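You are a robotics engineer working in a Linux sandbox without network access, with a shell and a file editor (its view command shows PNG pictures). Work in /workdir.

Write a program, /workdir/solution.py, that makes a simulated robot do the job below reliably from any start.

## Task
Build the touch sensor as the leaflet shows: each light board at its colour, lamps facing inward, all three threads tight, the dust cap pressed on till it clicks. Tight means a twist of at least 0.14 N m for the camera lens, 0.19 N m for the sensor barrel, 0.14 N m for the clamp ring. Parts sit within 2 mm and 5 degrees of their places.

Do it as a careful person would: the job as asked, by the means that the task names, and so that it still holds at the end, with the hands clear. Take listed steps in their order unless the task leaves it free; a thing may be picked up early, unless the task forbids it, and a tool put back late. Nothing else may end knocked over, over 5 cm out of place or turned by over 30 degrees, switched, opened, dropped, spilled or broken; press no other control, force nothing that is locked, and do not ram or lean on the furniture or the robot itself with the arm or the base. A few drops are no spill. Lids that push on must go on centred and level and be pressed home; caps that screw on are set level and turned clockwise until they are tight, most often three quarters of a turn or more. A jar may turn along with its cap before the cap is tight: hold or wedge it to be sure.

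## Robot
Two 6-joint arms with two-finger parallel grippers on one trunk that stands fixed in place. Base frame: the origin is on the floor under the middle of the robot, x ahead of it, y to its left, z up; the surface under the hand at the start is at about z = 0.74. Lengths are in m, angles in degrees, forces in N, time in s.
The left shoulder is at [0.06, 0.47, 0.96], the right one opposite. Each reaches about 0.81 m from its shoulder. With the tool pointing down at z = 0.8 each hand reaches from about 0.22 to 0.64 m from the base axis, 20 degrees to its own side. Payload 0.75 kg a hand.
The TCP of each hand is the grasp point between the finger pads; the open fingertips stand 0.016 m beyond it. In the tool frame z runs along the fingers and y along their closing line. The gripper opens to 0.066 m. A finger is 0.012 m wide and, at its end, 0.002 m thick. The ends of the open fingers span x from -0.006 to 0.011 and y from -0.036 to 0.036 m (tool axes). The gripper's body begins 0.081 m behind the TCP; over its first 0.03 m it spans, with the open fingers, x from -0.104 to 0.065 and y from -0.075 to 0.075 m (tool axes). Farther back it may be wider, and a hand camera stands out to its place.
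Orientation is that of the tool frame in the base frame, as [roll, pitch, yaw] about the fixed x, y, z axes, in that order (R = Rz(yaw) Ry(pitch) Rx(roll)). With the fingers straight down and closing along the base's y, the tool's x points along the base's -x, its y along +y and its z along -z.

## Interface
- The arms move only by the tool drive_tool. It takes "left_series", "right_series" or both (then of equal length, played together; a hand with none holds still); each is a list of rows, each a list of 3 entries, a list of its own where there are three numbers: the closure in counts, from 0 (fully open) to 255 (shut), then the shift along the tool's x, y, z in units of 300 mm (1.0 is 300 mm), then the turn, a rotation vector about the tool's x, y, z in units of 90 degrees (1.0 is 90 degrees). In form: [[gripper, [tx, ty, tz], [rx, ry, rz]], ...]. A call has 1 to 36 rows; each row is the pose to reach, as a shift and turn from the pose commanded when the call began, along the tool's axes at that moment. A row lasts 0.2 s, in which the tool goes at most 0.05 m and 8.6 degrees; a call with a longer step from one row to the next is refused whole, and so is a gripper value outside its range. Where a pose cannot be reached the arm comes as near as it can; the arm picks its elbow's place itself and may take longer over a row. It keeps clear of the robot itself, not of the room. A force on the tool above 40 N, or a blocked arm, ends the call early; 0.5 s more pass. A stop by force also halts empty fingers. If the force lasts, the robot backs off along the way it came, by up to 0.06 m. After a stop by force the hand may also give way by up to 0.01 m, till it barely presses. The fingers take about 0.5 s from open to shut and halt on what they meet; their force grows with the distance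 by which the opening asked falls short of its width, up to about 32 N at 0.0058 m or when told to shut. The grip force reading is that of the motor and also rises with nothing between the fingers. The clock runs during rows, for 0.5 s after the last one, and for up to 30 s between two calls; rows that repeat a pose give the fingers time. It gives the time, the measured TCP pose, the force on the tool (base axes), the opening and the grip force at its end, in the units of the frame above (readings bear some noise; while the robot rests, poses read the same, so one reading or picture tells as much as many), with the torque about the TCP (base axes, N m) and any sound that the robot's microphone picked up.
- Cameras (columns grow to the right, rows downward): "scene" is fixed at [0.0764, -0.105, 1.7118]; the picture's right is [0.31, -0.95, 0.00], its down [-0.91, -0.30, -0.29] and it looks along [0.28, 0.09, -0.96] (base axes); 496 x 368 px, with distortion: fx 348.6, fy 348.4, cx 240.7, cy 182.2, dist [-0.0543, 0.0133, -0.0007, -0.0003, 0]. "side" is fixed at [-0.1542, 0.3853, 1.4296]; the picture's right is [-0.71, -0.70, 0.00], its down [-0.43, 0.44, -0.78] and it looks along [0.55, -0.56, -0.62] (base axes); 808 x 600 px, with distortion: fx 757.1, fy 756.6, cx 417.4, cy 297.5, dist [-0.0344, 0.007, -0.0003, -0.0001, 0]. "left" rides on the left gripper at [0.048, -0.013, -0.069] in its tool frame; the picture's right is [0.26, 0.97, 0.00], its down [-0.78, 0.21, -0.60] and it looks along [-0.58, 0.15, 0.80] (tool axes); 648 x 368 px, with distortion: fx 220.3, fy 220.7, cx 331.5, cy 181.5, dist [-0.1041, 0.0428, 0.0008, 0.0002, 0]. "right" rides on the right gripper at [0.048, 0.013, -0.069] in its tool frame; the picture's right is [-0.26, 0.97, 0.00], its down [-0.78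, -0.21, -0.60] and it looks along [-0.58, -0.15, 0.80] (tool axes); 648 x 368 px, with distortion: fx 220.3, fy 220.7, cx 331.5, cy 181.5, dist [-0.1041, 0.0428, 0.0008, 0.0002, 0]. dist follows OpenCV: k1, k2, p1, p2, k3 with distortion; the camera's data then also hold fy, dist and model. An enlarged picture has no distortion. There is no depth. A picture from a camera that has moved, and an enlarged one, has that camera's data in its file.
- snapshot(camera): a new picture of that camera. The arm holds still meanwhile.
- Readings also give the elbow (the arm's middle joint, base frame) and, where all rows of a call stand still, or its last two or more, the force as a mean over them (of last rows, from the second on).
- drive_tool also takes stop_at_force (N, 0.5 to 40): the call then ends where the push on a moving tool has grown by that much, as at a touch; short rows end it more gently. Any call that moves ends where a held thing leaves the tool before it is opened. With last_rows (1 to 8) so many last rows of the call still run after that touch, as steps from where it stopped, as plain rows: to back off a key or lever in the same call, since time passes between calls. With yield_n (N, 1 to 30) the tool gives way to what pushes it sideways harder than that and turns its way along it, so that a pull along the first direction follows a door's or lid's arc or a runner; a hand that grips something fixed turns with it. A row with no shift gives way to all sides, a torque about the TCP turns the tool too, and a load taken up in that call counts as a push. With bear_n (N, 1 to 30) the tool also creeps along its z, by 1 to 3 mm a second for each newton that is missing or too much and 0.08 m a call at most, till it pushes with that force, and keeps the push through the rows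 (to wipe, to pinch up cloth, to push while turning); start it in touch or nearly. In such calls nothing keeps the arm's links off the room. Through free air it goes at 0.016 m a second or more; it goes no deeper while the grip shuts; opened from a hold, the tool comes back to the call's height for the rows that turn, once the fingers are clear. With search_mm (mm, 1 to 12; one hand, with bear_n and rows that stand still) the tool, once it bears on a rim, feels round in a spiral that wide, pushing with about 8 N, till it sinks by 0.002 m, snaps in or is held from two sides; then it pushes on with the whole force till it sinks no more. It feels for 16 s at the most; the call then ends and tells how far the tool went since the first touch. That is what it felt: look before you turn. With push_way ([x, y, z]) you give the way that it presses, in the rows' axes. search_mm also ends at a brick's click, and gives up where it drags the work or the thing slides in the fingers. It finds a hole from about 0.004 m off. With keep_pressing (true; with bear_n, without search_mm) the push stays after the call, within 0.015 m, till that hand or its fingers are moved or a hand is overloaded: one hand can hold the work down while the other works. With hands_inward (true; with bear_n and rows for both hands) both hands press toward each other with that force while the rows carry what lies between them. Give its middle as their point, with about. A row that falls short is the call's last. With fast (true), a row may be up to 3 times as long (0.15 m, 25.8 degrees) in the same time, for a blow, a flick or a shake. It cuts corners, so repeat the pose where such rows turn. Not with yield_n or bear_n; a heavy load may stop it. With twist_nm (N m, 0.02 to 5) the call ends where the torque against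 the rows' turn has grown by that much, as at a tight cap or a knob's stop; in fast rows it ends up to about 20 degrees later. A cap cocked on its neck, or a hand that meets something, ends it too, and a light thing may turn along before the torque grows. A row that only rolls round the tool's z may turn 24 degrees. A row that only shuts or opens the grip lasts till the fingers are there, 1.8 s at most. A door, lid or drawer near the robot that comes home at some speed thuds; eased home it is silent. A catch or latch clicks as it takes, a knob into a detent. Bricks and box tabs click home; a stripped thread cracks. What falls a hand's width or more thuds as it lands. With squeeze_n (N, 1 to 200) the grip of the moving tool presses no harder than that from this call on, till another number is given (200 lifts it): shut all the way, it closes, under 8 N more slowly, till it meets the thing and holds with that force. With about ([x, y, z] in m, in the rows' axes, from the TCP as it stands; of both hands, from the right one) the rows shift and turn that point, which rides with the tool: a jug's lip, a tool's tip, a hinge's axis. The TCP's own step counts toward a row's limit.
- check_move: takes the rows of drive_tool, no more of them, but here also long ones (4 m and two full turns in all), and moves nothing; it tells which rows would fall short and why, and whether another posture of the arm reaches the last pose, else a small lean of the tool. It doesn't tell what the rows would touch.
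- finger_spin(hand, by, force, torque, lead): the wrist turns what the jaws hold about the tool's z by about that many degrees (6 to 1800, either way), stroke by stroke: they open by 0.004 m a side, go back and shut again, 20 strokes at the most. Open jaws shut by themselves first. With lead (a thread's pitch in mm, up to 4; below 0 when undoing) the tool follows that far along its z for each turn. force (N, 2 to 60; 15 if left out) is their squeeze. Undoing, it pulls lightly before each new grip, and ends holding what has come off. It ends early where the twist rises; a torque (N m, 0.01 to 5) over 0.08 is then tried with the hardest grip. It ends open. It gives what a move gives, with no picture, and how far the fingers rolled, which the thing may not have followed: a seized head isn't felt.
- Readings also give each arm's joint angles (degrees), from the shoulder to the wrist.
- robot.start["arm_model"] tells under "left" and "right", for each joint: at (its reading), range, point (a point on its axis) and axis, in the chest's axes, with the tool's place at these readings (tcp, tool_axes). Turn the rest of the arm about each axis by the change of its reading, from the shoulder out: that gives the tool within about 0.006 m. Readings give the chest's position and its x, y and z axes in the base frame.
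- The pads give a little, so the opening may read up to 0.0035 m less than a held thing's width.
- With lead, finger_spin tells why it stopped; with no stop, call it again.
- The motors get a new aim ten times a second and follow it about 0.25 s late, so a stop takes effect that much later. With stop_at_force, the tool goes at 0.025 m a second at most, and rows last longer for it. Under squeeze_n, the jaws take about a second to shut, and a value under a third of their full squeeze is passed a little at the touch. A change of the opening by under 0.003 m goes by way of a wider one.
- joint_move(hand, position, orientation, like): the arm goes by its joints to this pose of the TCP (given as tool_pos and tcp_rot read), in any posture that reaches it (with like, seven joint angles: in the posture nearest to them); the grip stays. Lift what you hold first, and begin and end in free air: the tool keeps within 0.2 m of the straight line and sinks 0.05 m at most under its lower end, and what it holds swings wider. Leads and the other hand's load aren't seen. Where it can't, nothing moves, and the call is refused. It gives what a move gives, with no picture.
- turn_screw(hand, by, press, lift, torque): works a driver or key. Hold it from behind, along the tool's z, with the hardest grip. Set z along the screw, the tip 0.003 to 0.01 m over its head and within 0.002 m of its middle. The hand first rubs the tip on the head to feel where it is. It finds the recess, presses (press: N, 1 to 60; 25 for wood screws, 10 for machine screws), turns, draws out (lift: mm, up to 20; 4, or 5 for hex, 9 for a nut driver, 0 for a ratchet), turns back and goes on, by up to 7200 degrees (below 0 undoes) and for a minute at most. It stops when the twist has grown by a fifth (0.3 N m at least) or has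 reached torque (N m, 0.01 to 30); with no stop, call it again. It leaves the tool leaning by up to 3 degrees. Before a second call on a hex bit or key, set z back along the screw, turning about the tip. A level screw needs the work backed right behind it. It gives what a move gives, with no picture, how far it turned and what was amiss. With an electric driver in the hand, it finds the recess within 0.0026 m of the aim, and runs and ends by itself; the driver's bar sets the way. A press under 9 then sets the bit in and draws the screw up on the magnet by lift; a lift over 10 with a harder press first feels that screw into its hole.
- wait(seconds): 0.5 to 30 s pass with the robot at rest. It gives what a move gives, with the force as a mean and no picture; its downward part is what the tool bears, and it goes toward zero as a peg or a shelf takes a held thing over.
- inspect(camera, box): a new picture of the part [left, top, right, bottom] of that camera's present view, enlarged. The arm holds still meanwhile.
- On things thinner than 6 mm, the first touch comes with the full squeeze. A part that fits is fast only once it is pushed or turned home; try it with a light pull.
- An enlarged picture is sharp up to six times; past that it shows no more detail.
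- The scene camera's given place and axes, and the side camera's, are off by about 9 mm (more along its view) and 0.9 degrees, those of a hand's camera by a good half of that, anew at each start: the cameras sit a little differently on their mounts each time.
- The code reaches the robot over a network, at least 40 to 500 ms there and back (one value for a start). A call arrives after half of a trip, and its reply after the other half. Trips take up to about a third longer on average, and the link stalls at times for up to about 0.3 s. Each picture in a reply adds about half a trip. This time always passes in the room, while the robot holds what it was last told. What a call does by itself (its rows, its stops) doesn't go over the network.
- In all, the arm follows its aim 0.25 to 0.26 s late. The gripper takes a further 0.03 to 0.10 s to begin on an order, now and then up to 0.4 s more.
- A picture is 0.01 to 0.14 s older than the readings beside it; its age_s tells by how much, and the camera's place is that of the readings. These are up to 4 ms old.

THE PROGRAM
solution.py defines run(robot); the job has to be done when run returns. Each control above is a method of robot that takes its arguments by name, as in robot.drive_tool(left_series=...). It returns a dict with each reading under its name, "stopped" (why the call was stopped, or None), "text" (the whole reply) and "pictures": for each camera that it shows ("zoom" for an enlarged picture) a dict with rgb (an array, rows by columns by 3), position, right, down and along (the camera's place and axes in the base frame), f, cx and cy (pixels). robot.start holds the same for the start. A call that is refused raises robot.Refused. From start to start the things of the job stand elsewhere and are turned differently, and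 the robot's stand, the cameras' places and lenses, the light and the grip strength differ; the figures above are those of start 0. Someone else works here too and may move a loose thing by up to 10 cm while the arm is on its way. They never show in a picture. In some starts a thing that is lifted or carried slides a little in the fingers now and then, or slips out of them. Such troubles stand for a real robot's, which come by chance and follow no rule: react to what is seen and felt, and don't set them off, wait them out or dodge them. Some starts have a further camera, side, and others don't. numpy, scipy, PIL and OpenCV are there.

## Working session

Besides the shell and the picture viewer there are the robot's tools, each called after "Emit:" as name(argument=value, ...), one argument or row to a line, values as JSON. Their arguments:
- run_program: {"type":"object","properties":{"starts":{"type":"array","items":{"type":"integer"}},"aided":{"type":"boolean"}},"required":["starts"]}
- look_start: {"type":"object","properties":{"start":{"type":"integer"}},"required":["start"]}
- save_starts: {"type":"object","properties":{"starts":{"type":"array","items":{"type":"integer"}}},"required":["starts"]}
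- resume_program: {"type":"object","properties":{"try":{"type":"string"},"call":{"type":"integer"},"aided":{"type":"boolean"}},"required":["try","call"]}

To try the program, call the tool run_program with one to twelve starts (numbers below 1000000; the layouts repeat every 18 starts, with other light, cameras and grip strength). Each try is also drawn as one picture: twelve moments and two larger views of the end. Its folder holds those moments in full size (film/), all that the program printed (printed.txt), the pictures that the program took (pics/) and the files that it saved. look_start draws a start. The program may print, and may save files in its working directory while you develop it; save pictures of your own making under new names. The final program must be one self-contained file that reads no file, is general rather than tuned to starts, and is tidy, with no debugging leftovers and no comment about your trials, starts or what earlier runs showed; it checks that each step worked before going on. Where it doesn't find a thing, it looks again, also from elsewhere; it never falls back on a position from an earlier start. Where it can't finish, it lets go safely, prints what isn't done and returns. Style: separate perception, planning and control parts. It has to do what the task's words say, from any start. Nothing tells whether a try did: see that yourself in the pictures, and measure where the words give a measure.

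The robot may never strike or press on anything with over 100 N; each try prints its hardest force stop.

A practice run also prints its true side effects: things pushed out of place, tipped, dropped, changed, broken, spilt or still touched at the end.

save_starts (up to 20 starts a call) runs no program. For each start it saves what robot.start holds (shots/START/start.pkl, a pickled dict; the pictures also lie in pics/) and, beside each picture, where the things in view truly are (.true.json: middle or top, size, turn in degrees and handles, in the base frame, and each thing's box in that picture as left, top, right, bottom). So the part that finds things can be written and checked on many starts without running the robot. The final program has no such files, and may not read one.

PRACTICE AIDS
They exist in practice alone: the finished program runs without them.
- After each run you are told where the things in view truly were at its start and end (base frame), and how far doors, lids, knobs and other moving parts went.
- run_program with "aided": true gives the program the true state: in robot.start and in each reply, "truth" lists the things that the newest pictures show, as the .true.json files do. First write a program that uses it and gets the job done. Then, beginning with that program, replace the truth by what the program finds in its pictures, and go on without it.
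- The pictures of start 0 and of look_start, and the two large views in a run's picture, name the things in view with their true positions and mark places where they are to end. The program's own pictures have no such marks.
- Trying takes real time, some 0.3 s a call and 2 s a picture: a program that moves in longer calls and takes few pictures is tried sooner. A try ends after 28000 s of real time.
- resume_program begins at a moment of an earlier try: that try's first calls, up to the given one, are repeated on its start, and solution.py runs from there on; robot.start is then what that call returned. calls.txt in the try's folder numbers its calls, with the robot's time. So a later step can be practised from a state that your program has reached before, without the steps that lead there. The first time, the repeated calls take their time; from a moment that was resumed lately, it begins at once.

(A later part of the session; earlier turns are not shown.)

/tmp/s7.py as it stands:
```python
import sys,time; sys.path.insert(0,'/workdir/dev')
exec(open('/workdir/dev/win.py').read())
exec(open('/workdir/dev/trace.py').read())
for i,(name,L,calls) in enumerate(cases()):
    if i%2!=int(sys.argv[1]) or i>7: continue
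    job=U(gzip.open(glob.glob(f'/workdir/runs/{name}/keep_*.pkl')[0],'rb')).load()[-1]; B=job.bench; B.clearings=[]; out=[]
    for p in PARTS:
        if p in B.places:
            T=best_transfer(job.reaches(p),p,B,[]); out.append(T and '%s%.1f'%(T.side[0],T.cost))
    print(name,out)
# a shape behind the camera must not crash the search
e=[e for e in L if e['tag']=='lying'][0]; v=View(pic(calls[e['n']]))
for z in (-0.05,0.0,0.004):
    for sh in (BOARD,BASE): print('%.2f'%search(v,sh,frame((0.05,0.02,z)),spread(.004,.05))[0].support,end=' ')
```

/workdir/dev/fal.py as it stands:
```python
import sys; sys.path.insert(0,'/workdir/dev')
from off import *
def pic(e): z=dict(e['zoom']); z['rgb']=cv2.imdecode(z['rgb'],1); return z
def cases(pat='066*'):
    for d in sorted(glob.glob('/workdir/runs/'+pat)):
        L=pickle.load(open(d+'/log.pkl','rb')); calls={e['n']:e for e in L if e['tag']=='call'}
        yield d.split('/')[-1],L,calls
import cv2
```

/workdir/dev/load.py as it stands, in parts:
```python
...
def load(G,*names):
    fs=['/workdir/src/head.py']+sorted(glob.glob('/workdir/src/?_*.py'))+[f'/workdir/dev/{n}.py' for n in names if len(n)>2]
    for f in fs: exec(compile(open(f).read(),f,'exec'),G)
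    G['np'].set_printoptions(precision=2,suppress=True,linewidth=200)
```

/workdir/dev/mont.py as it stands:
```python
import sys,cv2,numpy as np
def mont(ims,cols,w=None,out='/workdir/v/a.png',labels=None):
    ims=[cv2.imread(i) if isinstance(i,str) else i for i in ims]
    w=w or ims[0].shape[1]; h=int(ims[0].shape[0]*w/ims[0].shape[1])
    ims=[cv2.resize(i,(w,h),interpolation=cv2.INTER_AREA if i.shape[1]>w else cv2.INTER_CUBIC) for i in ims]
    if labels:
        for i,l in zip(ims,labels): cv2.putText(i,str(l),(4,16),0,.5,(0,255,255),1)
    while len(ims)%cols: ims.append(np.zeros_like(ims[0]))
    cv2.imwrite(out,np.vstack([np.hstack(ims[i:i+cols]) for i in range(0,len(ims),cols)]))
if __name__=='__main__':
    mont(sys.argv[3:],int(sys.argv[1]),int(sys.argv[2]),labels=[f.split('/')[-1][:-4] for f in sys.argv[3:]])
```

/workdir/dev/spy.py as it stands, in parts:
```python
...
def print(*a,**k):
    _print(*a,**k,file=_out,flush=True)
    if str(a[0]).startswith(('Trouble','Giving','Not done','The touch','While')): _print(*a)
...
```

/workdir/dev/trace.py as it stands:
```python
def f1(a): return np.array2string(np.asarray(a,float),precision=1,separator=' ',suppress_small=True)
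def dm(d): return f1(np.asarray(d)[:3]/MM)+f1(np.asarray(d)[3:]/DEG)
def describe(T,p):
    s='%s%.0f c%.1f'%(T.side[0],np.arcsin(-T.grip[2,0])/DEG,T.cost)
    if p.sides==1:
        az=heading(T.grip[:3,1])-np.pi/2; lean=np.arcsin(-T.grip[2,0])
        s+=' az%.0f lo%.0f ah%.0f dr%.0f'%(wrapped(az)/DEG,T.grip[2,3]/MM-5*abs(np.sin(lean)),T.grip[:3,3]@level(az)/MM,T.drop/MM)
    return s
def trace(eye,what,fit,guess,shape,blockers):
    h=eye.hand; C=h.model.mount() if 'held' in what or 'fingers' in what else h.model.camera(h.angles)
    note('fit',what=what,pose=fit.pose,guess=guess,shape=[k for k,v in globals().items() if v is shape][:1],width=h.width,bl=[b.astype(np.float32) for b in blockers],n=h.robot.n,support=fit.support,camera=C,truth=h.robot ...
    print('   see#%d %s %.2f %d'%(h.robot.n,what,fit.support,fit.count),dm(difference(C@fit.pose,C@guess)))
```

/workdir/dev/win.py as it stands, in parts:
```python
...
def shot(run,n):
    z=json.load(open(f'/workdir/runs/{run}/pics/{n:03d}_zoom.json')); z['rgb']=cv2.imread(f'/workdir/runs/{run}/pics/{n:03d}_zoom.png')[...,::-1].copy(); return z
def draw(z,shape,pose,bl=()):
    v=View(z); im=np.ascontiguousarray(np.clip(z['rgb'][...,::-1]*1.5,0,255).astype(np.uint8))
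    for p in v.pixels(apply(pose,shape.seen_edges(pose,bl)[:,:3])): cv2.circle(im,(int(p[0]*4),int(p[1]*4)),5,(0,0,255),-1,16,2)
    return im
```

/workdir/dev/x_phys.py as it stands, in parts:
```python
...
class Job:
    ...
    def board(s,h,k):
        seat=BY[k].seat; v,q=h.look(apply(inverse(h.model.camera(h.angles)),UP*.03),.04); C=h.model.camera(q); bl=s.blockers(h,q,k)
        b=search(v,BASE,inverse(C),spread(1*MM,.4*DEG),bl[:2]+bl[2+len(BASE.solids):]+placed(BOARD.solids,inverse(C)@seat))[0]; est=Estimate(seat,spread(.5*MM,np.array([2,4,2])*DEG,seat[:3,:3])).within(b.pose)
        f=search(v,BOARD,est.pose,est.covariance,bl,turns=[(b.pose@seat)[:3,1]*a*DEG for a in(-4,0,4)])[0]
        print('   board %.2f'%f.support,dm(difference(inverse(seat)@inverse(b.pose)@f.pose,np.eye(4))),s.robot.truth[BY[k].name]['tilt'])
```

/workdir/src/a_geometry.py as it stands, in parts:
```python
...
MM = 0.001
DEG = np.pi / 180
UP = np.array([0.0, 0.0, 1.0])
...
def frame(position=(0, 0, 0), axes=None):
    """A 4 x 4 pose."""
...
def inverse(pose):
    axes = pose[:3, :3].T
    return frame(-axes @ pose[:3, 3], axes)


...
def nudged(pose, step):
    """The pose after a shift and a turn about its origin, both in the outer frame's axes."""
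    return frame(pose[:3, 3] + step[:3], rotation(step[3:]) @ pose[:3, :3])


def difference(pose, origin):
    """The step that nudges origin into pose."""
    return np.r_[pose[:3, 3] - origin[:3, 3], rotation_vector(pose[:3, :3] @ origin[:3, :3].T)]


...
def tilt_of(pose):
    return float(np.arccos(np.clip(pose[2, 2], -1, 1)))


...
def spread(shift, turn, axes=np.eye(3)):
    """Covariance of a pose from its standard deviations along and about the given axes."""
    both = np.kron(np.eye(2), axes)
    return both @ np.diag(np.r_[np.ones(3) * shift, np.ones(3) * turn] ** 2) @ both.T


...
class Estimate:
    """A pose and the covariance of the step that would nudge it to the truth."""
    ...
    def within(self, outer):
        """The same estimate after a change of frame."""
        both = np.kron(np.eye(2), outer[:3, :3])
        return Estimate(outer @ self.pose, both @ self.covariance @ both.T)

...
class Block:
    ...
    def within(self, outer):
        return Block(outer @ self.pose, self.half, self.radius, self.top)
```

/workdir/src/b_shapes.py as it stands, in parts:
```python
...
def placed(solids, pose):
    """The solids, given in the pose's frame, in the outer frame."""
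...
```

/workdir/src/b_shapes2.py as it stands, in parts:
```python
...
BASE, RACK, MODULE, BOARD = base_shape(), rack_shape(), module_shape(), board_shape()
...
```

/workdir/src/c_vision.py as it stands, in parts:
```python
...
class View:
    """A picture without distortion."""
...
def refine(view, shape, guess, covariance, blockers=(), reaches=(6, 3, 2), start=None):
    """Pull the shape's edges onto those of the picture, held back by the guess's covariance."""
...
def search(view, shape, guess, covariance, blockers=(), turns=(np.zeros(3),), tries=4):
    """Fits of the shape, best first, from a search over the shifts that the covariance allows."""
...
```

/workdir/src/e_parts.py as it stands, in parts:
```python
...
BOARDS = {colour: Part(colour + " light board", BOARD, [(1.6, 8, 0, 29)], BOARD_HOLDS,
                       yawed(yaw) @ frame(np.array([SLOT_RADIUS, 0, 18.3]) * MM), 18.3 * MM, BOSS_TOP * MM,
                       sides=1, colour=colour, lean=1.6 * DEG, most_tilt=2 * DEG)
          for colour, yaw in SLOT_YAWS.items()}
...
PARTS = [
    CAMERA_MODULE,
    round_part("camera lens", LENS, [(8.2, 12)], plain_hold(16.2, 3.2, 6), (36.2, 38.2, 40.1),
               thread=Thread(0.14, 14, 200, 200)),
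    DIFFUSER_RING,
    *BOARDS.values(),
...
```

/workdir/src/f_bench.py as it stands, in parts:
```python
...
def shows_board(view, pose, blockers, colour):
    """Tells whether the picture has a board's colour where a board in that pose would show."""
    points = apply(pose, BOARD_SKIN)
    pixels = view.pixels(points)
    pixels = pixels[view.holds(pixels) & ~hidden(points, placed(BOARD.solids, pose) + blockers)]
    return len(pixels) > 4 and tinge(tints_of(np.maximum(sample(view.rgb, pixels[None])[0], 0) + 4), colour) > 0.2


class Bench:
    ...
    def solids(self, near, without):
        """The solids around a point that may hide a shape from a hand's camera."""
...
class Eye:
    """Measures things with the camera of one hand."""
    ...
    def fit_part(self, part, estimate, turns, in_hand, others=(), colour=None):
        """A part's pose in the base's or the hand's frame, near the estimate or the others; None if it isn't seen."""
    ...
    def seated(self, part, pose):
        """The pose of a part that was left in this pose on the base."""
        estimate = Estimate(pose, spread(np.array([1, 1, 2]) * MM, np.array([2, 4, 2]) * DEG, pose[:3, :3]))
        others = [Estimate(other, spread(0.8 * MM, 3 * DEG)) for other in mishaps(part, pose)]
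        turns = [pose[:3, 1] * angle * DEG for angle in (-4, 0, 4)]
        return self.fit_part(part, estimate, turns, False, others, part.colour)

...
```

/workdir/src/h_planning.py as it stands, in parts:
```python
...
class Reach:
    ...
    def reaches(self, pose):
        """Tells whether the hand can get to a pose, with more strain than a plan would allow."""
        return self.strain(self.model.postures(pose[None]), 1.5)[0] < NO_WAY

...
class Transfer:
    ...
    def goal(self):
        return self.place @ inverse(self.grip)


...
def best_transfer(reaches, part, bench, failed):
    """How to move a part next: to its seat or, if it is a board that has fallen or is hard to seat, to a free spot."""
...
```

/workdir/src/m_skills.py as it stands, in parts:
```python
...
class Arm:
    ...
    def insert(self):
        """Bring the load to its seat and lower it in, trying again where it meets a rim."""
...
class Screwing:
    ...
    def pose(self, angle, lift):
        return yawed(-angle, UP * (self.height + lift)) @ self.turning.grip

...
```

```bash
cd /workdir; cat src/m_skills.py; cat /tmp/r2.py; cat dev/win.py
```

```text
# ======================================================================
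# Control: skills of one arm
# ======================================================================
PICK_SQUEEZE = 20
FIRST_TURN = 30 * DEG


class Trouble(Exception):
    """A step did not work; another try may."""


class Arm:
    """One arm with its hand, its camera and what it carries."""

    def __init__(self, robot, side, bench):
        self.hand = Hand(robot, side)
        self.eye = Eye(self.hand, bench)
        self.bench = bench
        self.load = None
        outward = 1 if side == "left" else -1
        self.parking = frame((0.3, 0.6 * outward, 1.02), leaning(20 * DEG * outward, 0))
        self.lookouts = [frame((0.38, y * outward, 1.0), leaning(0, -15 * DEG)) for y in (0.1, 0.25)]

    def reach(self, without=None):
        return Reach(self.hand.model, self.bench.obstacles(without))

    def check_load(self):
        if self.load and self.hand.width < 0.55 * self.load.transfer.hold.width:
            part, self.load = self.load.part, None
            raise Trouble(f"the {part.name} is not in the fingers")

    def travel(self, goal):
        hand = self.hand
        for _ in range(3):
            if hand.usual_play is not None:
                hand.glide([shifted(hand.pose, UP * max(0.02, 0.1 - hand.pose[2, 3]))])
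                with suppress(hand.robot.Refused):
                    hand.swing(hand.chain.pose(hand.angles - hand.usual_play.mean(axis=0)))
            width = hand.width if self.load else FULL_OPENING
            stopped = hand.sweep(self.reach().route(hand.pose, goal, width, self.load))
            print("  travel#%d" % hand.robot.n, hand.side, dm(difference(hand.pose, goal)), f1(hand.angles / DEG))  #D
            self.check_load()
            if not stopped:
                return
        raise Trouble("the arm is stopped on its way: " + stopped)

    def wake(self):
        """Order the parked arm anew, since a stop of the other arm resets its orders too."""
        self.hand.swing(self.parking)

    def park(self):
        self.travel(self.hand.model.robot_pose @ self.parking @ FINGERTIPS)

    def overview(self, lookout):
        """The table as this hand's camera sees it from a pose in the robot's frame."""
        self.hand.swing(lookout)
        view = enlarged(self.hand.robot, self.hand.side)
        if self.hand.model:
            view.pose = self.bench.to_robot @ self.hand.model.camera(self.hand.angles)
        self.hand.swing(self.parking)
        return Overview([view])

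    def calibrate(self):
        """Learn where the hand and its camera truly are, from views of the base and of the fingers."""
        hand = self.hand
        hand.model = ArmModel(hand.chain, hand.robot.start, inverse(self.bench.to_robot))
        sightings = 0
        for number, view in enumerate(STUDY_VIEWS * 2):
            pose = self.reach().viewpoint(UP * 15 * MM, *view)
            if number == 0:
                self.travel(pose)
            else:
                hand.glide([pose])
            sightings += self.eye.study_base()
            if sightings == len(STUDY_VIEWS):
                break
        for width in (40 * MM, 20 * MM):
            hand.grip(width)
            self.eye.study_fingers()
        print(hand.side, "errors", f1(hand.model.errors / np.r_[[DEG] * 6, [MM] * 3, [DEG] * 3, [MM] * 3, [DEG] * 3]))  #D
        if sightings < 5:
            raise Trouble(f"the {hand.side} hand's camera does not make out the base")

    def locate(self, part):
        """Measure a loose part's pose from where the hand is, first roughly and then closely."""
        pose = self.bench.places[part]
        for doubt in (3 * MM + 0.012 * norm(pose[:2, 3]), 1 * MM):
            pose = self.eye.standing(part, pose, doubt)
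            if pose is None:
                self.bench.missed(part)
                raise Trouble(f"the {part.name} is not where it was")
            self.bench.places[part] = pose
        return pose

    def find_fallen(self, board, spot):
        """Look from several sides for a board that rests near a point; tells whether it is there."""
        sightings = []
        for swing in (-55, 0, 55):
            self.travel(self.reach().viewpoint(spot, swing, 5, 65, 15))
            self.eye.study_base()
            sightings.append(self.eye.sighting(board, spot))
        pose = fallen_board(sightings, board.colour)
        if pose is not None:
            self.bench.places[board] = pose
            print("  FALLEN", truth(self, board), f1(apply(self.bench.to_robot @ pose, BOARD_MIDDLE[:3, 3]) / MM), "tilt %.0f" % (tilt_of(pose) / DEG))  #D
        return pose is not None

    def reach_down(self, goal, rise):
        """Bring the open fingers down to a pose from that far above it."""
        self.hand.glide([shifted(goal, UP * 0.7 * rise), shifted(goal, UP * 4 * MM)], pace=6 * MM)
        self.hand.line_up(shifted(goal, UP * 4 * MM))
        if self.hand.lower(goal) > 2 * MM:
            raise Trouble("the fingers are held up on their way down")

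    def come_from_above(self, part, grip, hold, rise):
        """Bring the open fingers straight down around a part."""
        self.hand.closure = 0
        self.travel(shifted(self.bench.places[part] @ grip, UP * rise))
        place = self.bench.places[part] if on_base(self.bench.places[part]) else self.locate(part)
        self.hand.grip(hold.opening(FINGER_GAP))
        self.reach_down(shifted(place @ grip, UP * hold.dip), rise)
        if hold.dip:
            self.hand.lower(shifted(place @ grip, -UP * hold.dip))

    def come_endwise(self, board, grip, hold, rise):
        """Slide the open fingers along the axis of a board that leans far over, as one cocked in its slot."""
        self.hand.closure = closure_for(hold.opening(FINGER_GAP))
        self.travel(self.bench.places[board] @ shifted(grip, UP * rise))
        place = self.locate(board)
        self.hand.glide([place @ shifted(grip, UP * back * rise) for back in (0.7, 0)], pace=2 * MM)
        self.hand.line_up(place @ grip)

    def pick(self, part, transfer):
        hand, hold = self.hand, transfer.hold
        grip = inverse(self.bench.places[part]) @ transfer.pick
        endwise = part.colour and has_fallen(self.bench.places[part]) and on_base(transfer.goal)
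        (self.come_endwise if endwise else self.come_from_above)(part, grip, hold, part.height - grip[2, 3] + 20 * MM)
        place = self.bench.places[part]
        print("  at grip", dm(difference(inverse(place) @ hand.pose, grip)))  #D
        hand.grip(0, squeeze_n=PICK_SQUEEZE)
        print("  gripped %.1f" % (hand.width / MM), hand.reading[hand.side + "_gripper_force"])  #D
        if abs(hand.width - hold.width) > 1.5 * MM + 0.06 * hold.width:
            if on_base(place) or part.colour:
                self.bench.missed(part)
            raise Trouble(f"the fingers did not close on the {part.name}")
        held = inverse(hand.pose) @ place
        held[1, 3] -= apply(held, UP * grip[2, 3])[1]
        self.load = Load(part, held, transfer, part.seat if endwise else place)
        del self.bench.places[part]
        hand.glide([shifted(hand.pose, UP * 22 * MM)], pace=5 * MM)
        self.check_load()

    def holding_at(self, height, aside=np.zeros(3)):
        """The hand's pose that has the load over its seat, with its foot at that height."""
        load = self.load
        pose = load.part.turned_like(load.part.seated_at(height), load.transfer.place @ load.held)
        return pitched(shifted(pose, aside), load.part.lean) @ inverse(load.held)

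    @property
    def load_pose(self):
        return self.hand.pose @ self.load.held

    def gauge_load(self):
        """Measure how the load lies in the fingers."""
        self.check_load()
        held = self.eye.in_fingers(self.load)
        if held is not None:
            self.load.held = held
        return held is not None

    def sink_to(self, heights, pace, aside):
        """Lower the load through these heights; tells whether it came near the last one."""
        self.hand.glide([self.holding_at(height, aside) for height in heights], pace=pace)
        self.check_load()
        print("   sunk#%d to %.1f" % (self.hand.robot.n, heights[-1] / MM), dm(difference(self.hand.pose @ self.load.held, self.holding_at(0) @ self.load.held)))  #D
        return self.load_pose[2, 3] < heights[-1] + 4 * MM

    def enter(self, depth, aside):
        """Feed the load through its mouth and down to that depth; tells whether it got there upright."""
        hand, mouth = self.hand, self.load.part.mouth
        hand.line_up(self.holding_at(mouth + 4 * MM, aside))
        inside = max(mouth - 3.5 * MM, depth)
        print("   lined up#%d" % hand.robot.n, dm(difference(hand.pose, self.holding_at(mouth, aside))))  #D
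        if hand.lower(self.holding_at(inside, aside)) > (mouth - inside) / 2:
            return False
        print("   inside#%d" % hand.robot.n, dm(difference(hand.pose, self.holding_at(inside))))  #D
        if self.load_pose[2, 3] > depth + 3 * MM:
            self.sink_to([depth + 1.5 * MM], 1.2 * MM, aside)
        if inside > depth and hand.lower(self.holding_at(depth)) > 2 * MM:
            return False
        if not self.load.part.guided:
            hand.line_up(self.holding_at(depth))
        self.gauge_load()
        print("   entered#%d" % hand.robot.n, dm(difference(hand.pose, self.holding_at(depth))))  #D
        return self.load_pose[2, 3] < depth + 3 * MM and tilt_of(self.load_pose) < self.load.part.lean + 4.5 * DEG

    def insert(self):
        """Bring the load to its seat and lower it in, trying again where it meets a rim."""
        hand, part = self.hand, self.load.part
        outward = unit(part.seat[:3, 3] * [1, 1, 0])
        top = max(block.pose[2, 3] + block.top for block in self.bench.blocks() if on_base(block.pose))
        self.travel(self.holding_at(top + 20 * MM, outward * 2 * MM))
        hand.glide([self.holding_at(top + 10 * MM, outward * 2 * MM)], pace=5 * MM)
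        self.eye.study_base(self.load)
        for attempt in range(10):
            if not self.gauge_load() and not self.gauge_load():
                raise Trouble(f"the {part.name} is not seen in the fingers")
            if not self.reach().reaches(self.holding_at(part.mouth)):
                raise Trouble(f"the {part.name} has swung too far in the fingers")
            aside = level(2.4 * attempt) * 0.7 * MM * (attempt > 1)
            past_others = (self.load_pose[2, 3] < top or top < part.mouth + 8 * MM
                           or self.sink_to([top + 4 * MM, top - 5 * MM], 3 * MM, aside + outward * 1.5 * MM))
            if (past_others and self.sink_to([part.mouth + 8 * MM, part.mouth + 4.5 * MM], 3 * MM, aside)
                    and self.enter(part.rest + self.load.transfer.drop, aside)):
                return
            hand.glide([self.holding_at(max(self.load_pose[2, 3], part.mouth) + 10 * MM)], pace=3 * MM)
        raise Trouble(f"the {part.name} does not go into its place")

    def set_lean(self):
        """Give a board that is in its slot the slight outward lean from which it settles upright."""
        part = self.load.part
        for _ in range(3):
            miss = part.lean - rotation_vector((inverse(part.seat) @ self.load_pose)[:3, :3])[1]
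            goal = pitched(self.load_pose, miss) @ inverse(self.load.held)
            print("   straighten", dm(difference(inverse(self.load.part.seat) @ self.load_pose, np.eye(4))))  #D
            if abs(miss) < 1.1 * DEG or not self.reach().reaches(goal):
                return
            self.hand.glide([goal], pace=1.2 * MM)
            if not self.gauge_load():
                return

    def withdraw(self, opening, gently=False):
        """Open the fingers and lift them over whatever they held."""
        hand = self.hand
        if hand.closure == 255:
            hand.relax()
            (hand.ease_open if gently else hand.grip)(opening)
        near = [block for block in self.bench.blocks() if block.distance(hand.pose[:3, 3]) < 0.03]
        top = max((block.pose[2, 3] + block.top for block in near), default=0)
        hand.glide([shifted(hand.pose, UP * max(top + 18 * MM - hand.pose[2, 3], 5 * MM))], pace=5 * MM)
        hand.grip(FULL_OPENING)

    def let_go(self):
        load = self.load
        self.bench.places[load.part] = shifted(self.load_pose, -UP * load.transfer.drop * on_base(self.load_pose))
        self.load = None
        self.withdraw(load.transfer.hold.opening(), load.transfer.hold.delicate)

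    def over_origin(self, height):
        return shifted(self.load.origin, UP * height) @ inverse(self.load.held)

    def put_back(self):
        """Free the hand: a load goes back to where it came from, which may be a slot."""
        hand = self.hand
        if self.load is None:
            self.withdraw(min(hand.width + 2 * FINGER_GAP, FULL_OPENING))
            return
        self.travel(self.over_origin(25 * MM))
        for _ in range(6):
            hand.glide([self.over_origin(18 * MM)], pace=3 * MM)
            self.gauge_load()
            hand.glide([self.over_origin(14 * MM)], pace=3 * MM)
            hand.line_up(self.over_origin(13 * MM))
            if hand.lower(self.over_origin(5 * MM)) < 2 * MM and hand.lower(self.over_origin(0)) < 3 * MM:
                break
        print("   put back", dm(difference(self.load_pose, self.load.origin)))  #D
        self.let_go()

    def set_down(self):
        """Set the board in the fingers on the table as planned, and look how it has come to rest."""
        board, goal = self.load.part, self.load.transfer.goal
        self.load.origin = shifted(goal, -UP * 1.5 * MM)
        self.put_back()
        if not self.find_fallen(board, apply(goal, BOARD_MIDDLE[:3, 3])):
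            self.bench.missed(board)
            raise Trouble(f"the {board.name} is not where it was set down")

    def look_down(self, target, swing):
        self.travel(self.reach().viewpoint(target, swing, 5, target[2] / MM + 30, 15))

    def finds_seated(self, part, height, most_rise, swings):
        """Tells whether a part stands on its seat at that height; where it seems not to, two views must agree."""
        goal = part.turned_like(part.seated_at(height), self.bench.places[part])
        middle, verdicts = UP * part.height / 2, []
        for swing in swings:
            if swing is not None:
                self.look_down(UP * (height + part.height), swing)
            self.eye.study_base()
            pose = self.eye.seated(part, goal)
            if pose is not None:
                self.bench.places[part] = shifted(pose, UP * max(height - pose[2, 3], 0))
                print("  INSPECT", part.name, dm(difference(inverse(goal) @ pose, np.eye(4))), truth(self, part))  #D
                miss = apply(pose, middle) - apply(goal, middle)
                verdicts.append(norm(miss[:2]) < 2 * MM and abs(miss[2]) < most_rise and tilt_of(pose) < part.most_tilt)
                if verdicts == [True] or verdicts.count(verdicts[-1]) == 2:
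                    break
        if not verdicts:
            self.bench.missed(part)
        return verdicts[-1:] == [True]

    def start_thread(self):
        """Give the load its first clockwise turn, so that its thread takes."""
        pose = self.holding_at(self.load.part.rest - 1 * MM)
        self.hand.glide([yawed(-angle) @ pose for angle in np.linspace(0, FIRST_TURN, 11)[1:]], pace=12 * MM)
        self.check_load()

    def nudge(self, start, goal):
        """Come down with open fingers at the start, push sideways to the goal and go back."""
        above = shifted(start, UP * 25 * MM)
        self.travel(above)
        self.eye.study_base()
        self.reach_down(start, 25 * MM)
        self.hand.glide([goal], pace=1.5 * MM)
        print("   nudged", dm(difference(self.hand.pose, goal)))  #D
        self.hand.glide([start, above], pace=5 * MM)

    def press(self, pose):
        """Bear down with shut fingers at a pose in one steady push, and harder if nothing snaps."""
        hand = self.hand
        self.travel(shifted(pose, UP * 25 * MM))
        hand.grip(0, squeeze_n=PICK_SQUEEZE)
        self.reach_down(shifted(pose, UP * 5 * MM), 20 * MM)
        touch = hand.model.solve(pose, hand.angles)
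        for force in (10, 13):
            stopped = hand.push(touch, force, 8)
            print("   push", force, dm(difference(hand.pose, pose)), f1(hand.reading[hand.side + "_wrist_force"]), said(hand))  #D
            if stopped or hand.snaps:
                break
        hand.push(touch, 0, 10)
        hand.glide([shifted(pose, UP * 25 * MM)], pace=5 * MM)
        hand.grip(FULL_OPENING)


class Screwing:
    """Screws a part down in strokes. The grip is the clutch: it slips at a twist set by its squeeze."""

    FINAL_STROKE, RUN_UP = 45 * DEG, 6 * DEG
    PROOF_STEP, IDLE_STEPS, PROOF_STEPS = 1.5 * DEG, 3, 14

    def __init__(self, arm, part, turning):
        self.arm = arm
        self.hand = arm.hand
        self.part = part
        self.turning = turning
        self.angle = 0.0
        self.turned = FIRST_TURN

    @property
    def height(self):
        return np.interp(self.turned, [0, self.part.thread.turning], [self.part.rest, self.part.seat[2, 3]])

    def pose(self, angle, lift):
        return yawed(-angle, UP * (self.height + lift)) @ self.turning.grip

    def sweep_to(self, angle, lift):
        count = int(abs(angle - self.angle) / (4 * DEG)) + 1
        self.hand.glide([self.pose(a, lift) for a in np.linspace(self.angle, angle, count + 1)[1:]], pace=27 * MM)
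        self.angle = angle

    def go_back(self, by):
        """Bring the open fingers beside the part, that far before the end of the sweep."""
        hand, start = self.hand, max(self.turning.sweep - by, 0)
        if start != self.angle:
            self.sweep_to(start, 2.5 * MM)
        if norm(difference(self.pose(start, 0), hand.pose)[:2]) > 1.5 * MM:
            hand.line_up(self.pose(start, 2.5 * MM))
        if hand.lower(self.pose(start, 0)) > 1.5 * MM:
            raise Trouble(f"the fingers do not get down beside the {self.part.name}")
        print("   regrip", dm(difference(self.hand.pose, self.pose(start, 0))))  #D

    def check_grip(self):
        width = self.part.holds[0].width
        if abs(self.hand.width - width) > 3 * MM + 0.06 * width:
            raise Trouble(f"the fingers have lost the {self.part.name}")

    def grip(self, squeeze):
        self.hand.grip(0, squeeze_n=squeeze)
        self.check_grip()

    def release(self):
        self.check_grip()
        self.hand.relax()
        self.hand.grip(self.part.holds[0].opening())

    def stroke(self, by, squeeze):
        """Go back open, grip, turn on by that much and open again."""
        self.go_back(by)
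        self.grip(squeeze)
        self.turned += self.turning.sweep - self.angle
        self.sweep_to(self.turning.sweep, -1 * MM)
        print("   stroke#%d %.0f twist %.2f w %.1f" % (self.hand.robot.n, self.turned / DEG, self.hand.twist, self.hand.width / MM), dm(difference(self.hand.pose, self.pose(self.angle, 0))), said(self.hand))  #D
        self.release()

    def twists(self, count):
        """Wind the arm on in small steps and give the twist read after each."""
        for _ in range(count):
            self.hand.wind(self.PROOF_STEP)
            self.angle += self.PROOF_STEP
            print("   wound %.2f" % self.hand.twist, dm(difference(self.hand.pose, self.pose(self.angle, 0))))  #D
            yield self.hand.twist

    def is_tight(self):
        """Tells whether the part bears well over its twist; steps with open fingers show the joints' friction."""
        self.go_back(self.RUN_UP + (self.IDLE_STEPS + self.PROOF_STEPS) * self.PROOF_STEP)
        self.sweep_to(self.angle + self.RUN_UP, 0)
        friction = np.mean(list(self.twists(self.IDLE_STEPS)))
        self.grip(self.part.thread.proof_squeeze)
        tight = any(twist - friction > 1.35 * self.part.thread.torque for twist in self.twists(self.PROOF_STEPS))
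        print("   PROOF", self.part.name, tight, "friction %.2f" % friction, "twist %.2f" % self.hand.twist)  #D
        self.release()
        return tight

    def run(self):
        thread, hold = self.part.thread, self.part.holds[0]
        rise = self.part.height - self.turning.grip[2, 3] + 18 * MM
        self.angle = 0.0
        self.arm.travel(self.pose(0, rise))
        self.arm.eye.study_base()
        self.hand.grip(hold.opening())
        self.arm.reach_down(self.pose(0, 0), rise)
        while self.turned < thread.turning:
            self.stroke(thread.turning + self.FINAL_STROKE - self.turned, thread.running_squeeze)
        for _ in range(6):
            self.stroke(self.FINAL_STROKE, thread.final_squeeze)
            if self.is_tight():
                self.arm.withdraw(hold.opening())
                return
        raise Trouble(f"the {self.part.name} does not get tight")
import sys; sys.path.insert(0,'/workdir/dev')
exec(open('/workdir/dev/win.py').read())
exec(open('/workdir/dev/trace.py').read())
import re
def go(run,ns,keep,bxy,extra):
    job=U(gzip.open(glob.glob(f'/workdir/runs/{keep}/keep_*.pkl')[0],'rb')).load()[-1]; B=job.bench
    B.places={p:p.seat for p in PARTS[:3]+[BOARDS[c] for c in extra]}; B.rack=None; B.clutter=None
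    B.clearings=[np.array([x,y,0]) for x in (-.1,0,.1) for y in (-.1,0,.1)]
    W=frame((bxy[0]-.002,bxy[1],.74)); S=[]; p=BOARDS['blue']; ims=[]
    for n in ns:
        z=shot(run,n); v=View(z); g=inverse(v.pose)@W; bl=lambda T,w: placed(B.solids(np.zeros(3),w),T)
        f=search(v,BASE,g,spread(.008,.03),bl(g,BASE))[0]; f=refine(v,BASE,f.pose,spread(.01,.05),bl(f.pose,BASE),(4,3,2))
        print(n,'%.2f'%f.support,f.count,end='; '); S.append(Sighting(v,inverse(f.pose),bl(f.pose,p)))
    P=fallen_board(S,'blue')
    if P is None: return
    print(run,dm(difference(inverse(p.seat)@P,np.eye(4))),'tilt %.0f'%(tilt_of(P)/DEG))
    for s,n in zip(S,ns): cv2.imwrite(f'/tmp/k_{run[-2:]}_{n}.png',draw(shot(run,n),BOARD,inverse(s.camera)@P,s.blockers))
    B.places[p]=P; R=job.reaches(p)
    for h in p.holds:
        T=cheapest(transfers(R,p,[h],P[None],p.seat[None])); print('  direct',describe(T,p))
    T=best_setting(R,p,P,B.free_spots(p),[]); print('  setting',describe(T,p),T.hold.width)
    pickle.dump(P,open(f'/tmp/P{run[-2:]}.pkl','wb'))
if sys.argv[1]=='0': go('069_start89',(356,359,363),'066_start5',(.45,0),[])
else: go('069_start94',(843,846,849),'066_start4',(.55,0),['red','green'])
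import sys; sys.path.insert(0,'/workdir/dev')
from fal import *
import json
from mont import mont
setup(globals())
def shot(run,n):
    z=json.load(open(f'/workdir/runs/{run}/pics/{n:03d}_zoom.json')); z['rgb']=cv2.imread(f'/workdir/runs/{run}/pics/{n:03d}_zoom.png')[...,::-1].copy(); return z
def draw(z,shape,pose,bl=()):
    v=View(z); im=np.ascontiguousarray(np.clip(z['rgb'][...,::-1]*1.5,0,255).astype(np.uint8))
    for p in v.pixels(apply(pose,shape.seen_edges(pose,bl)[:,:3])): cv2.circle(im,(int(p[0]*4),int(p[1]*4)),5,(0,0,255),-1,16,2)
    return im
```

```bash
cd /workdir; cat > /tmp/r3.py <<'EOF'
import sys; sys.path.insert(0,'/workdir/dev')
exec(open('/workdir/dev/win.py').read())
exec(open('/workdir/dev/trace.py').read())
run='069_start94'
job=U(gzip.open(glob.glob(f'/workdir/runs/066_start4/keep_*.pkl')[0],'rb')).load()[-1]; B=job.bench
B.places={p:p.seat for p in PARTS[:3]+[BOARDS[c] for c in ['red','green']]}; B.rack=None; B.clutter=None
W=frame((.548,0,.74)); p=BOARDS['blue']
n=int(sys.argv[1])
z=shot(run,n); v=View(z); g=inverse(v.pose)@W; bl=lambda T,w: placed(B.solids(np.zeros(3),w),T)
zb=shot(run,n-1); vb=View(zb)
f=search(vb,BASE,inverse(vb.pose)@W,spread(.008,.03),bl(g,BASE))[0]; f=refine(vb,BASE,f.pose,spread(.01,.05),bl(f.pose,BASE),(4,3,2))
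print(n,'base %.2f'%f.support,f.count)
T=f.pose; blk=bl(T,p)
for name,rise,ang in (('seat',0,0),('+11',2,11),('-11',2,-11),('+22',3,22),('-22',3,-22)):
    P=p.seat@nudged(np.eye(4),np.r_[0,0,rise*MM,ang*DEG,0,0])
    cov=spread(np.array([1,1,2])*MM,np.array([4,4,2])*DEG,(T@P)[:3,:3])
    fit=search(v,BOARD,T@P,cov,blockers=blk,tries=2)[0]
    print('  ',n,name,'sup %.2f merit %.2f n %d'%(fit.support,fit.merit,fit.count),shows_board(v,fit.pose,blk,'blue'),dm(difference(inverse(T@p.seat)@fit.pose,np.eye(4))))
    if name in('seat','+11','-11'): cv2.imwrite(f'/tmp/c_{n}_{name}.png',draw(z,BOARD,fit.pose,blk))
EOF
for n in 659 665 668 729 732; do timeout 100 python3 /tmp/r3.py $n > /tmp/r3_$n.txt 2>&1 & done; wait; cat /tmp/r3_*.txt; sed -n '640,675p' runs/069_start94/calls.txt | cut -c1-150; cat runs/069_start94/printed.txt | head -30
```

```text
659 base 0.81 293
   659 seat sup 0.23 merit 0.23 n 62 True [-0.2 -1.   2.7][ 1.9 -4.7 -0.3]
   659 +11 sup 0.91 merit 0.91 n 62 True [1.  0.6 3.5][13.8 -5.5 -0.2]
   659 -11 sup 0.18 merit 0.18 n 63 True [-1.1 -1.7  3.2][-12.6  -0.4  -0.3]
   659 +22 sup 0.54 merit 0.54 n 74 True [0.4 0.9 2.7][14.1 -0.1 -0.4]
   659 -22 sup 0.16 merit 0.16 n 57 True [-0.  -2.2 -0.8][-24.7  -2.3   0.6]
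665 base 0.77 289
   665 seat sup 0.17 merit 0.17 n 62 True [-0.2  1.3  3. ][-1.  -2.9  0.2]
   665 +11 sup 0.86 merit 0.86 n 63 True [1.  0.7 3.6][13.5 -4.9  0.2]
   665 -11 sup 0.15 merit 0.15 n 64 True [-0.3 -0.5  4. ][-6.   0.7 -1.8]
   665 +22 sup 0.22 merit 0.22 n 68 True [-0.8  0.9  5.3][20.8  2.7 -0.8]
   665 -22 sup 0.16 merit 0.16 n 61 True [-0.6 -1.9  1.8][-22.9   0.2   0.8]
668 base 0.80 292
   668 seat sup 0.19 merit 0.19 n 61 True [-0.9 -0.8  2.1][ 1.6 -5.   0.6]
   668 +11 sup 0.91 merit 0.91 n 62 True [1.1 0.6 3.7][13.8 -5.5 -0.2]
   668 -11 sup 0.20 merit 0.20 n 64 True [-1.  -1.1  4.1][-9.7  0.3  0.1]
   668 +22 sup 0.51 merit 0.51 n 74 True [0.9 0.9 3. ][14.2 -0.4 -1.1]
   668 -22 sup 0.15 merit 0.15 n 55 True [ 0.6 -1.8 -1.6][-24.3  -1.5   0.5]
729 base 0.77 289
   729 seat sup 0.20 merit 0.20 n 63 True [-0.7 -1.6  3. ][-0.7 -2.8 -0.2]
   729 +11 sup 0.85 merit 0.85 n 63 True [1.1 0.7 3.7][13.5 -5.   0.1]
   729 -11 sup 0.19 merit 0.19 n 64 True [-0.6 -1.   4.1][-7.4  1.   0.5]
   729 +22 sup 0.27 merit 0.27 n 69 True [-0.9  1.   5.3][20.1  8.9 -3.6]
   729 -22 sup 0.15 merit 0.15 n 61 True [-0.1 -1.5  1.6][-22.5   1.7   1. ]
732 base 0.81 293
   732 seat sup 0.21 merit 0.21 n 61 True [-0.9 -1.   2.2][ 1.  -4.7  0.8]
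   732 +11 sup 0.89 merit 0.89 n 62 True [1.  0.6 3.7][13.9 -5.2 -0.1]
   732 -11 sup 0.19 merit 0.19 n 63 True [-1.2 -1.5  3.1][-12.7  -1.3   0.2]
   732 +22 sup 0.53 merit 0.53 n 74 True [0.8 0.9 2.9][14.2 -0.6 -1. ]
   732 -22 sup 0.17 merit 0.17 n 55 True [ 0.5 -1.7 -1.3][-23.9  -0.8   0.9]
640 1148.2 s drive_tool
641 1148.4 s inspect
642 1148.6 s inspect
643 1151.7 s drive_tool
644 1151.9 s inspect
645 1152.3 s inspect
646 1159.3 s drive_tool
647 1161.2 s joint_move
648 1161.4 s inspect
649 1163.4 s joint_move
650 1166.4 s joint_move
651 1166.6 s inspect
652 1168.6 s joint_move
653 1170.6 s joint_move
654 1176.6 s drive_tool
655 1176.8 s inspect
656 1177.0 s inspect
657 1180.2 s drive_tool
658 1180.3 s inspect
659 1180.6 s inspect
660 1183.7 s drive_tool
661 1183.9 s inspect
662 1184.4 s inspect
663 1191.5 s drive_tool
664 1192.4 s joint_move
665 1199.0 s drive_tool
666 1199.2 s inspect
667 1199.6 s inspect
668 1203.9 s drive_tool
669 1204.1 s inspect
670 1204.5 s inspect
671 1207.3 s drive_tool
672 1207.5 s inspect
673 1207.9 s inspect
674 1209.6 s drive_tool
675 1210.4 s drive_tool
Trouble: the diffuser ring is not where it was.
Trouble: the blue light board has swung too far in the fingers.
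Trouble: the blue light board has swung too far in the fingers.
Trouble: the arm is stopped on its way: stopped in row 3 (left hand): the force on the tool passed its limit at 40 N (the readings are from after the stop); the commanded pose is now the measured one.
Trouble: the blue light board is not on its seat.
Trouble: the red light board has swung too far in the fingers.
Trouble: the blue light board is not in the fingers.
Trouble: the blue light board is not found.
Trouble: the blue light board is not found.
Traceback (most recent call last):
  File "solution.py", line 2514, in run
    undone = job.build()
  File "solution.py", line 2502, in build
    if not self.attempt(self.steps[0][1]):
           ~~~~~~~~~~~~^^^^^^^^^^^^^^^^^^
  File "solution.py", line 2493, in attempt
    step()
    ~~~~^^
  File "solution.py", line 2452, in check_boards
    self.place(leaning)
    ~~~~~~~~~~^^^^^^^^^
  File "solution.py", line 2416, in place
    if part not in self.bench.places and not self.survey(part):
                                             ~~~~~~~~~~~^^^^^^
  File "solution.py", line 2367, in survey
    if part in self.bench.places or (part.colour and self.find_stray(part, overview)):
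```

```bash
cd /workdir; grep -n "def nudged" -A8 src/a_geometry.py; grep -n "def search(" -A32 src/c_vision.py; grep -n "def fallen_board" -B45 -A30 src/c_vision3.py; (timeout 100 python3 /tmp/s7.py 0 & timeout 100 python3 /tmp/s7.py 1; wait) 2>&1 | tail -30
```

```text
50:def nudged(pose, step):
51-    """The pose after a shift and a turn about its origin, both in the outer frame's axes."""
52-    return frame(pose[:3, 3] + step[:3], rotation(step[3:]) @ pose[:3, :3])
53-
54-
55-def difference(pose, origin):
56-    """The step that nudges origin into pose."""
57-    return np.r_[pose[:3, 3] - origin[:3, 3], rotation_vector(pose[:3, :3] @ origin[:3, :3].T)]
58-
126:def search(view, shape, guess, covariance, blockers=(), turns=(np.zeros(3),), tries=4):
127-    """Fits of the shape, best first, from a search over the shifts that the covariance allows."""
128-    ray = unit(guess[:3, 3])
129-    ahead = max(guess[2, 3], 10 * MM)
130-    pixel = ahead / view.focal
131-    sideways = unit(np.cross(ray, [0, 1, 0]))
132-    axes = np.c_[sideways, np.cross(ray, sideways), ray]
133-    local = axes.T @ covariance[:3, :3] @ axes
134-    extent = 2.5 * np.sqrt(np.diag(local)[:2])
135-    stride = max(1.5 * pixel, extent.max() / 30)
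136-    grid = np.stack(np.meshgrid(*(np.arange(-int(e / stride), int(e / stride) + 1) * stride
137-                                  for e in extent)), axis=-1).reshape(-1, 2)
138-    flat = np.linalg.inv(local[:2, :2])
139-    grid = grid[((grid @ flat) * grid).sum(axis=1) < 2.6 ** 2]
140-    slope = flat @ local[:2, 2]
141-    depth = np.sqrt(max(local[2, 2] - slope @ local[:2, 2], 0))
142-    levels = min(3, int(2 * depth / (0.03 * ahead)))
143-    shifts = np.vstack([np.c_[grid, grid @ slope + d]
144-                        for d in np.arange(-levels, levels + 1) * 2 * depth / max(levels, 1)]) @ axes.T
145-    field = view.edge_field(stride / pixel)
146-    starts = []
147-    for turn in turns:
148-        pose = nudged(guess, np.r_[0, 0, 0, turn])
149-        scores = best_shifts(view, shape, pose, shifts, field, blockers)
150-        for _ in range(tries):
151-            best = int(scores.argmax())
152-            starts.append((scores[best], shifted(pose, shifts[best])))
153-            scores[np.linalg.norm(shifts - shifts[best], axis=1) < 4 * stride] = -2
154-    starts.sort(key=lambda start: -start[0])
155-    reach = int(np.clip(2 * stride / pixel, 5, 10))
156-    fits = [refine(view, shape, guess, covariance, blockers, (reach, reach, 4, 3, 2), pose)
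157-            for _, pose in starts[:tries]]
158-    return sorted(fits, key=lambda fit: -fit.merit)
41-
42-    def poses_behind(self, outline, attitudes):
43-        """The few poses, in these attitudes, in which a board would show as wide as an outline in all directions."""
44-        rays = np.c_[(outline - self.view.centre) / self.view.focal, np.ones(len(outline))] @ self.camera[:3, :3].T
45-        ray = unit(rays.max(axis=0) + rays.min(axis=0))
46-        sideways = unit(np.cross(ray, self.camera[:3, 1]))
47-        ways = np.array([rotation(ray * angle) @ sideways for angle in np.arange(0, 180, 10) * DEG])
48-        reach = (rays / (rays @ ray)[:, None]) @ ways.T
49-        ray += (reach.max(axis=0) + reach.min(axis=0)) @ ways / len(ways)
50-        angles = [(yaw, *attitude) for yaw in range(0, 360, 10) for attitude in attitudes]
51-        axes = Rotation.from_euler("ZYZ", angles, degrees=True).as_matrix()
52-        widths, seen = np.abs(ways @ axes) @ BOARD_SIZE, np.ptp(reach, axis=0)
53-        depths = widths @ seen / (seen @ seen)
54-        middles = self.camera[:3, 3] + depths[:, None] * ray
55-        lowest = middles[:, 2] - np.abs(axes[:, 2]) @ BOARD_SIZE / 2
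56-        misfits = (widths - depths[:, None] * seen).std(axis=1) + 0.03 * np.abs(lowest)
57-        for _ in range(3):
58-            best = misfits.argmin()
59-            yield frame(middles[best], axes[best]) @ inverse(BOARD_MIDDLE)
60-            misfits[np.abs((axes * axes[best]).sum(axis=1)).min(axis=1) > np.cos(18 * DEG)] = np.inf
61-
62-    def guesses(self, colour):
63-        """Rough poses of the board, each with the doubt of its tilt: as it would rest on a level, or leaning."""
64-        resting, propped = [(0, 0), (90, 0), (90, 90)], list(itertools.product((25, 45, 65, 85), range(0, 180, 30)))
65-        for outline in stains(self.view, self.tints, colour, inverse(self.camera), 0.75)[:2]:
66-            if cv2.contourArea(outline) > 300:
67-                for attitudes, doubt in ((resting, 1.5 * DEG), (propped, 10 * DEG)):
68-                    yield from ((pose, doubt) for pose in self.poses_behind(outline, attitudes))
69-
70-    def refined(self, estimate, reaches):
71-        guess = estimate.within(inverse(self.camera))
72-        fit = refine(self.view, BOARD, guess.pose, guess.covariance + spread(0.6 * MM, 0.3 * DEG), self.blockers,
73-                     reaches)
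74-        return fit.within(self.camera), fit.count * (fit.support - 0.5)
75-
76-    def misplaced_lamps(self, pose):
77-        """How many of the spots in view are grey though on the board's back, or coloured though on a lamp."""
78-        pose = inverse(self.camera) @ pose
79-        points = apply(pose, BOARD_SPOTS)
80-        pixels = self.view.pixels(points)
81-        seen = self.view.holds(pixels) & ~hidden(points, placed(BOARD.solids, pose) + self.blockers, 0.0)
82-        grey = np.linalg.norm(sample(self.tints, pixels[None])[0, :, 1:], axis=1) < 0.42
83-        return np.sum(seen & (grey != (BOARD_SPOTS[:, 0] < 0)))
84-
85-
86:def fallen_board(sightings, colour):
87-    """The pose, if any, on which the sightings best agree. Where no lamps show, the higher end is the top."""
88-    def tried(estimate, rounds):
89-        for reaches in rounds:
90-            score = 0
91-            for sighting in sightings:
92-                estimate, gain = sighting.refined(estimate, reaches)
93-                score += max(gain, 0)
94-        return score, estimate.pose
95-
96-    def loosely(pose, doubt):
97-        return Estimate(pose, spread(4 * MM, np.array([doubt, doubt, 8 * DEG])))
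98-
99-    rough = [(*tried(loosely(pose, doubt), [(16, 10, 6, 3)]), doubt)
100-             for sighting in sightings for pose, doubt in sighting.guesses(colour)]
101-    offers = []
102-    for (_, near, doubt), flip in itertools.product(sorted(rough, key=lambda offer: -offer[0])[:8], BOARD_FLIPS):
103-        score, pose = tried(loosely(near @ flip, doubt), [(6, 3), (3, 2)])
104-        score += np.clip(40 * pose[2, 2], -2, 2) - 4 * sum(sighting.misplaced_lamps(pose) for sighting in sightings)
105-        offers.append((score - doubt / (2 * DEG), pose))
106-    score, pose = max(offers, key=lambda offer: offer[0], default=(0, None))
107-    print("  fallen", colour, "%.0f" % score, pose is not None and (f1(pose[:3, 3] / MM), f1(pose[2, :3] * 10)))  #D
108-    return pose if score > 8 * len(sightings) else None
066_start1 ['r0.1', 'r0.1', 'l2.1', 'l1.4', 'r0.3', 'r0.0', 'r0.0', 'r0.1']
066_start2 ['l0.7', 'r0.3', 'l1.7', 'l1.5', 'l0.3', 'l0.2', 'r0.3', 'r0.4', 'r0.3']
066_start4 ['l6.7', 'l1.9', 'l1.7', 'l5.3', 'l1.9', 'r1.4', 'r1.4', 'r1.6', 'r1.4']
066_start6 ['l1.4', 'l1.1', 'l0.8', 'l2.8', 'l1.1', 'l0.8', 'r3.3', 'r5.2', 'r3.2']
0.00 0.00 0.00 0.00 0.00 0.00 066_start0 ['l3.4', 'r0.2', 'r0.2', 'r4.2', 'l2.0', 'r1.7', 'r0.2', 'r0.2', 'r0.2']
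066_start11 ['l0.1', 'l1.5', 'l0.1', 'l0.0', 'l0.1', 'l0.6', 'r0.8', 'l0.6', 'r0.8']
066_start3 ['r0.7', 'l0.3', 'r0.4', 'l1.6', 'l0.3', 'r0.3', 'r0.3', 'r0.3', 'r0.3']
066_start5 ['r0.6', 'l0.4', 'l0.2', 'l0.1', 'l0.4', 'r0.3', 'r0.3', 'r0.3', 'r0.3']
0.00 0.00 0.00 0.00 0.00 0.00 
```

```bash
cd /workdir; cat > /tmp/e9.py <<'EOF'
import sys; sys.path.insert(0,'/workdir/dev'); from ed import sub
sub('f_bench', '''        return self.fit_part(part, estimate, turns, False, others, part.colour)
''', '''        found = self.fit_part(part, estimate, turns, False, others, part.colour)
        return self.cocked(part, pose) if found is None and part.colour else found

    def cocked(self, board, pose):
        """The pose of a board that has caught askew in its slot, with one lower corner up."""
        poses = [nudged(pose, np.r_[UP * 3 * MM, pose[:3, 0] * tilt * DEG]) for tilt in (-13, 13, -26, 26)]
        first, *others = (Estimate(each, spread(1.2 * MM, 4 * DEG)) for each in poses)
        found = self.fit_part(board, first, [np.zeros(3)], False, others, board.colour)
        return found if found is not None and tilt_of(found) > 9 * DEG else None
''')
sub('n_job', "except (Trouble, self.robot.Refused) as trouble:", "except (Trouble, ValueError, self.robot.Refused) as trouble:")
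EOF
python3 /tmp/e9.py
cat > /tmp/r4.py <<'EOF'
import sys; sys.path.insert(0,'/workdir/dev')
exec(open('/workdir/dev/win.py').read())
exec(open('/workdir/dev/trace.py').read())
trace=lambda *a,**k:None
run='069_start94'
job=U(gzip.open(glob.glob(f'/workdir/runs/066_start4/keep_*.pkl')[0],'rb')).load()[-1]; B=job.bench
B.places={p:p.seat for p in PARTS[:3]+[BOARDS[c] for c in ['red','green']]}; B.rack=None; B.clutter=None
W=frame((.548,0,.74))
n=int(sys.argv[1])
z=shot(run,n); v=View(z); g=inverse(v.pose)@W; bl=lambda T,w: placed(B.solids(np.zeros(3),w),T)
zb=shot(run,n-1); vb=View(zb)
f=search(vb,BASE,inverse(vb.pose)@W,spread(.008,.03),bl(g,BASE))[0]; f=refine(vb,BASE,f.pose,spread(.01,.05),bl(f.pose,BASE),(4,3,2))
T=f.pose
class M:
    def expected(s,a,e): return e.within(T)
    def camera(s,a): return inverse(T)
class H:
    model=M(); angles=np.zeros(6)
    def look(s,p,b): return v,s.angles
eye=Eye(H(),B); eye.blockers=lambda w,load=None: bl(T,w)
for c in ('blue','red','green'):
    p=BOARDS[c]
    for nm,fn in (('seated',eye.seated),('cocked',eye.cocked)):
        P=fn(p,p.seat); print(n,c,nm,None if P is None else dm(difference(inverse(p.seat)@P,np.eye(4))))
p=BOARDS['blue']; P=eye.seated(p,p.seat)
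if n==659:
    B.places[p]=P; B.clearings=[np.array([x,y,0]) for x in (-.1,0,.1) for y in (-.1,0,.1)]
    Tr=best_transfer(job.reaches(p),p,B,[]); print(describe(Tr,p),Tr.hold.width,Tr.goal[:3,3])
EOF
for n in 659 665 729; do timeout 100 python3 /tmp/r4.py $n > /tmp/r4_$n.txt 2>&1 & done; wait; cat /tmp/r4_*.txt
```

```text
659 blue seated [1.  0.6 3.5][13.9 -5.6 -0.2]
659 blue cocked [1.  0.6 3.5][13.9 -5.6 -0.2]
659 red seated [-0.5 -0.3 -2.9][ 1.2 -1.9 -0.1]
659 red cocked None
659 green seated [ 0.2  0.1 -0.2][-0.   0.1 -0.1]
659 green cocked None
r35 c1.9 az-180 lo22 ah0 dr0 0.016 [-0.01 -0.02  0.02]
665 blue seated [1.1 0.7 3.7][13.5 -5.   0.1]
665 blue cocked [1.1 0.7 3.7][13.5 -5.   0.1]
665 red seated [-0.2  0.1 -0.2][ 0.1 -0.3 -0.3]
665 red cocked None
665 green seated [ 0.2  0.2 -0.2][-0.   0.  -0.1]
665 green cocked None
729 blue seated [1.3 0.8 3.7][13.6 -5.2  0.1]
729 blue cocked [1.3 0.8 3.7][13.6 -5.2  0.1]
729 red seated [-0.2  0.  -0.2][ 0.  -0.2 -0.2]
729 red cocked None
729 green seated [ 0.2  0.2 -0.2][-0.   0.  -0.2]
729 green cocked None
```

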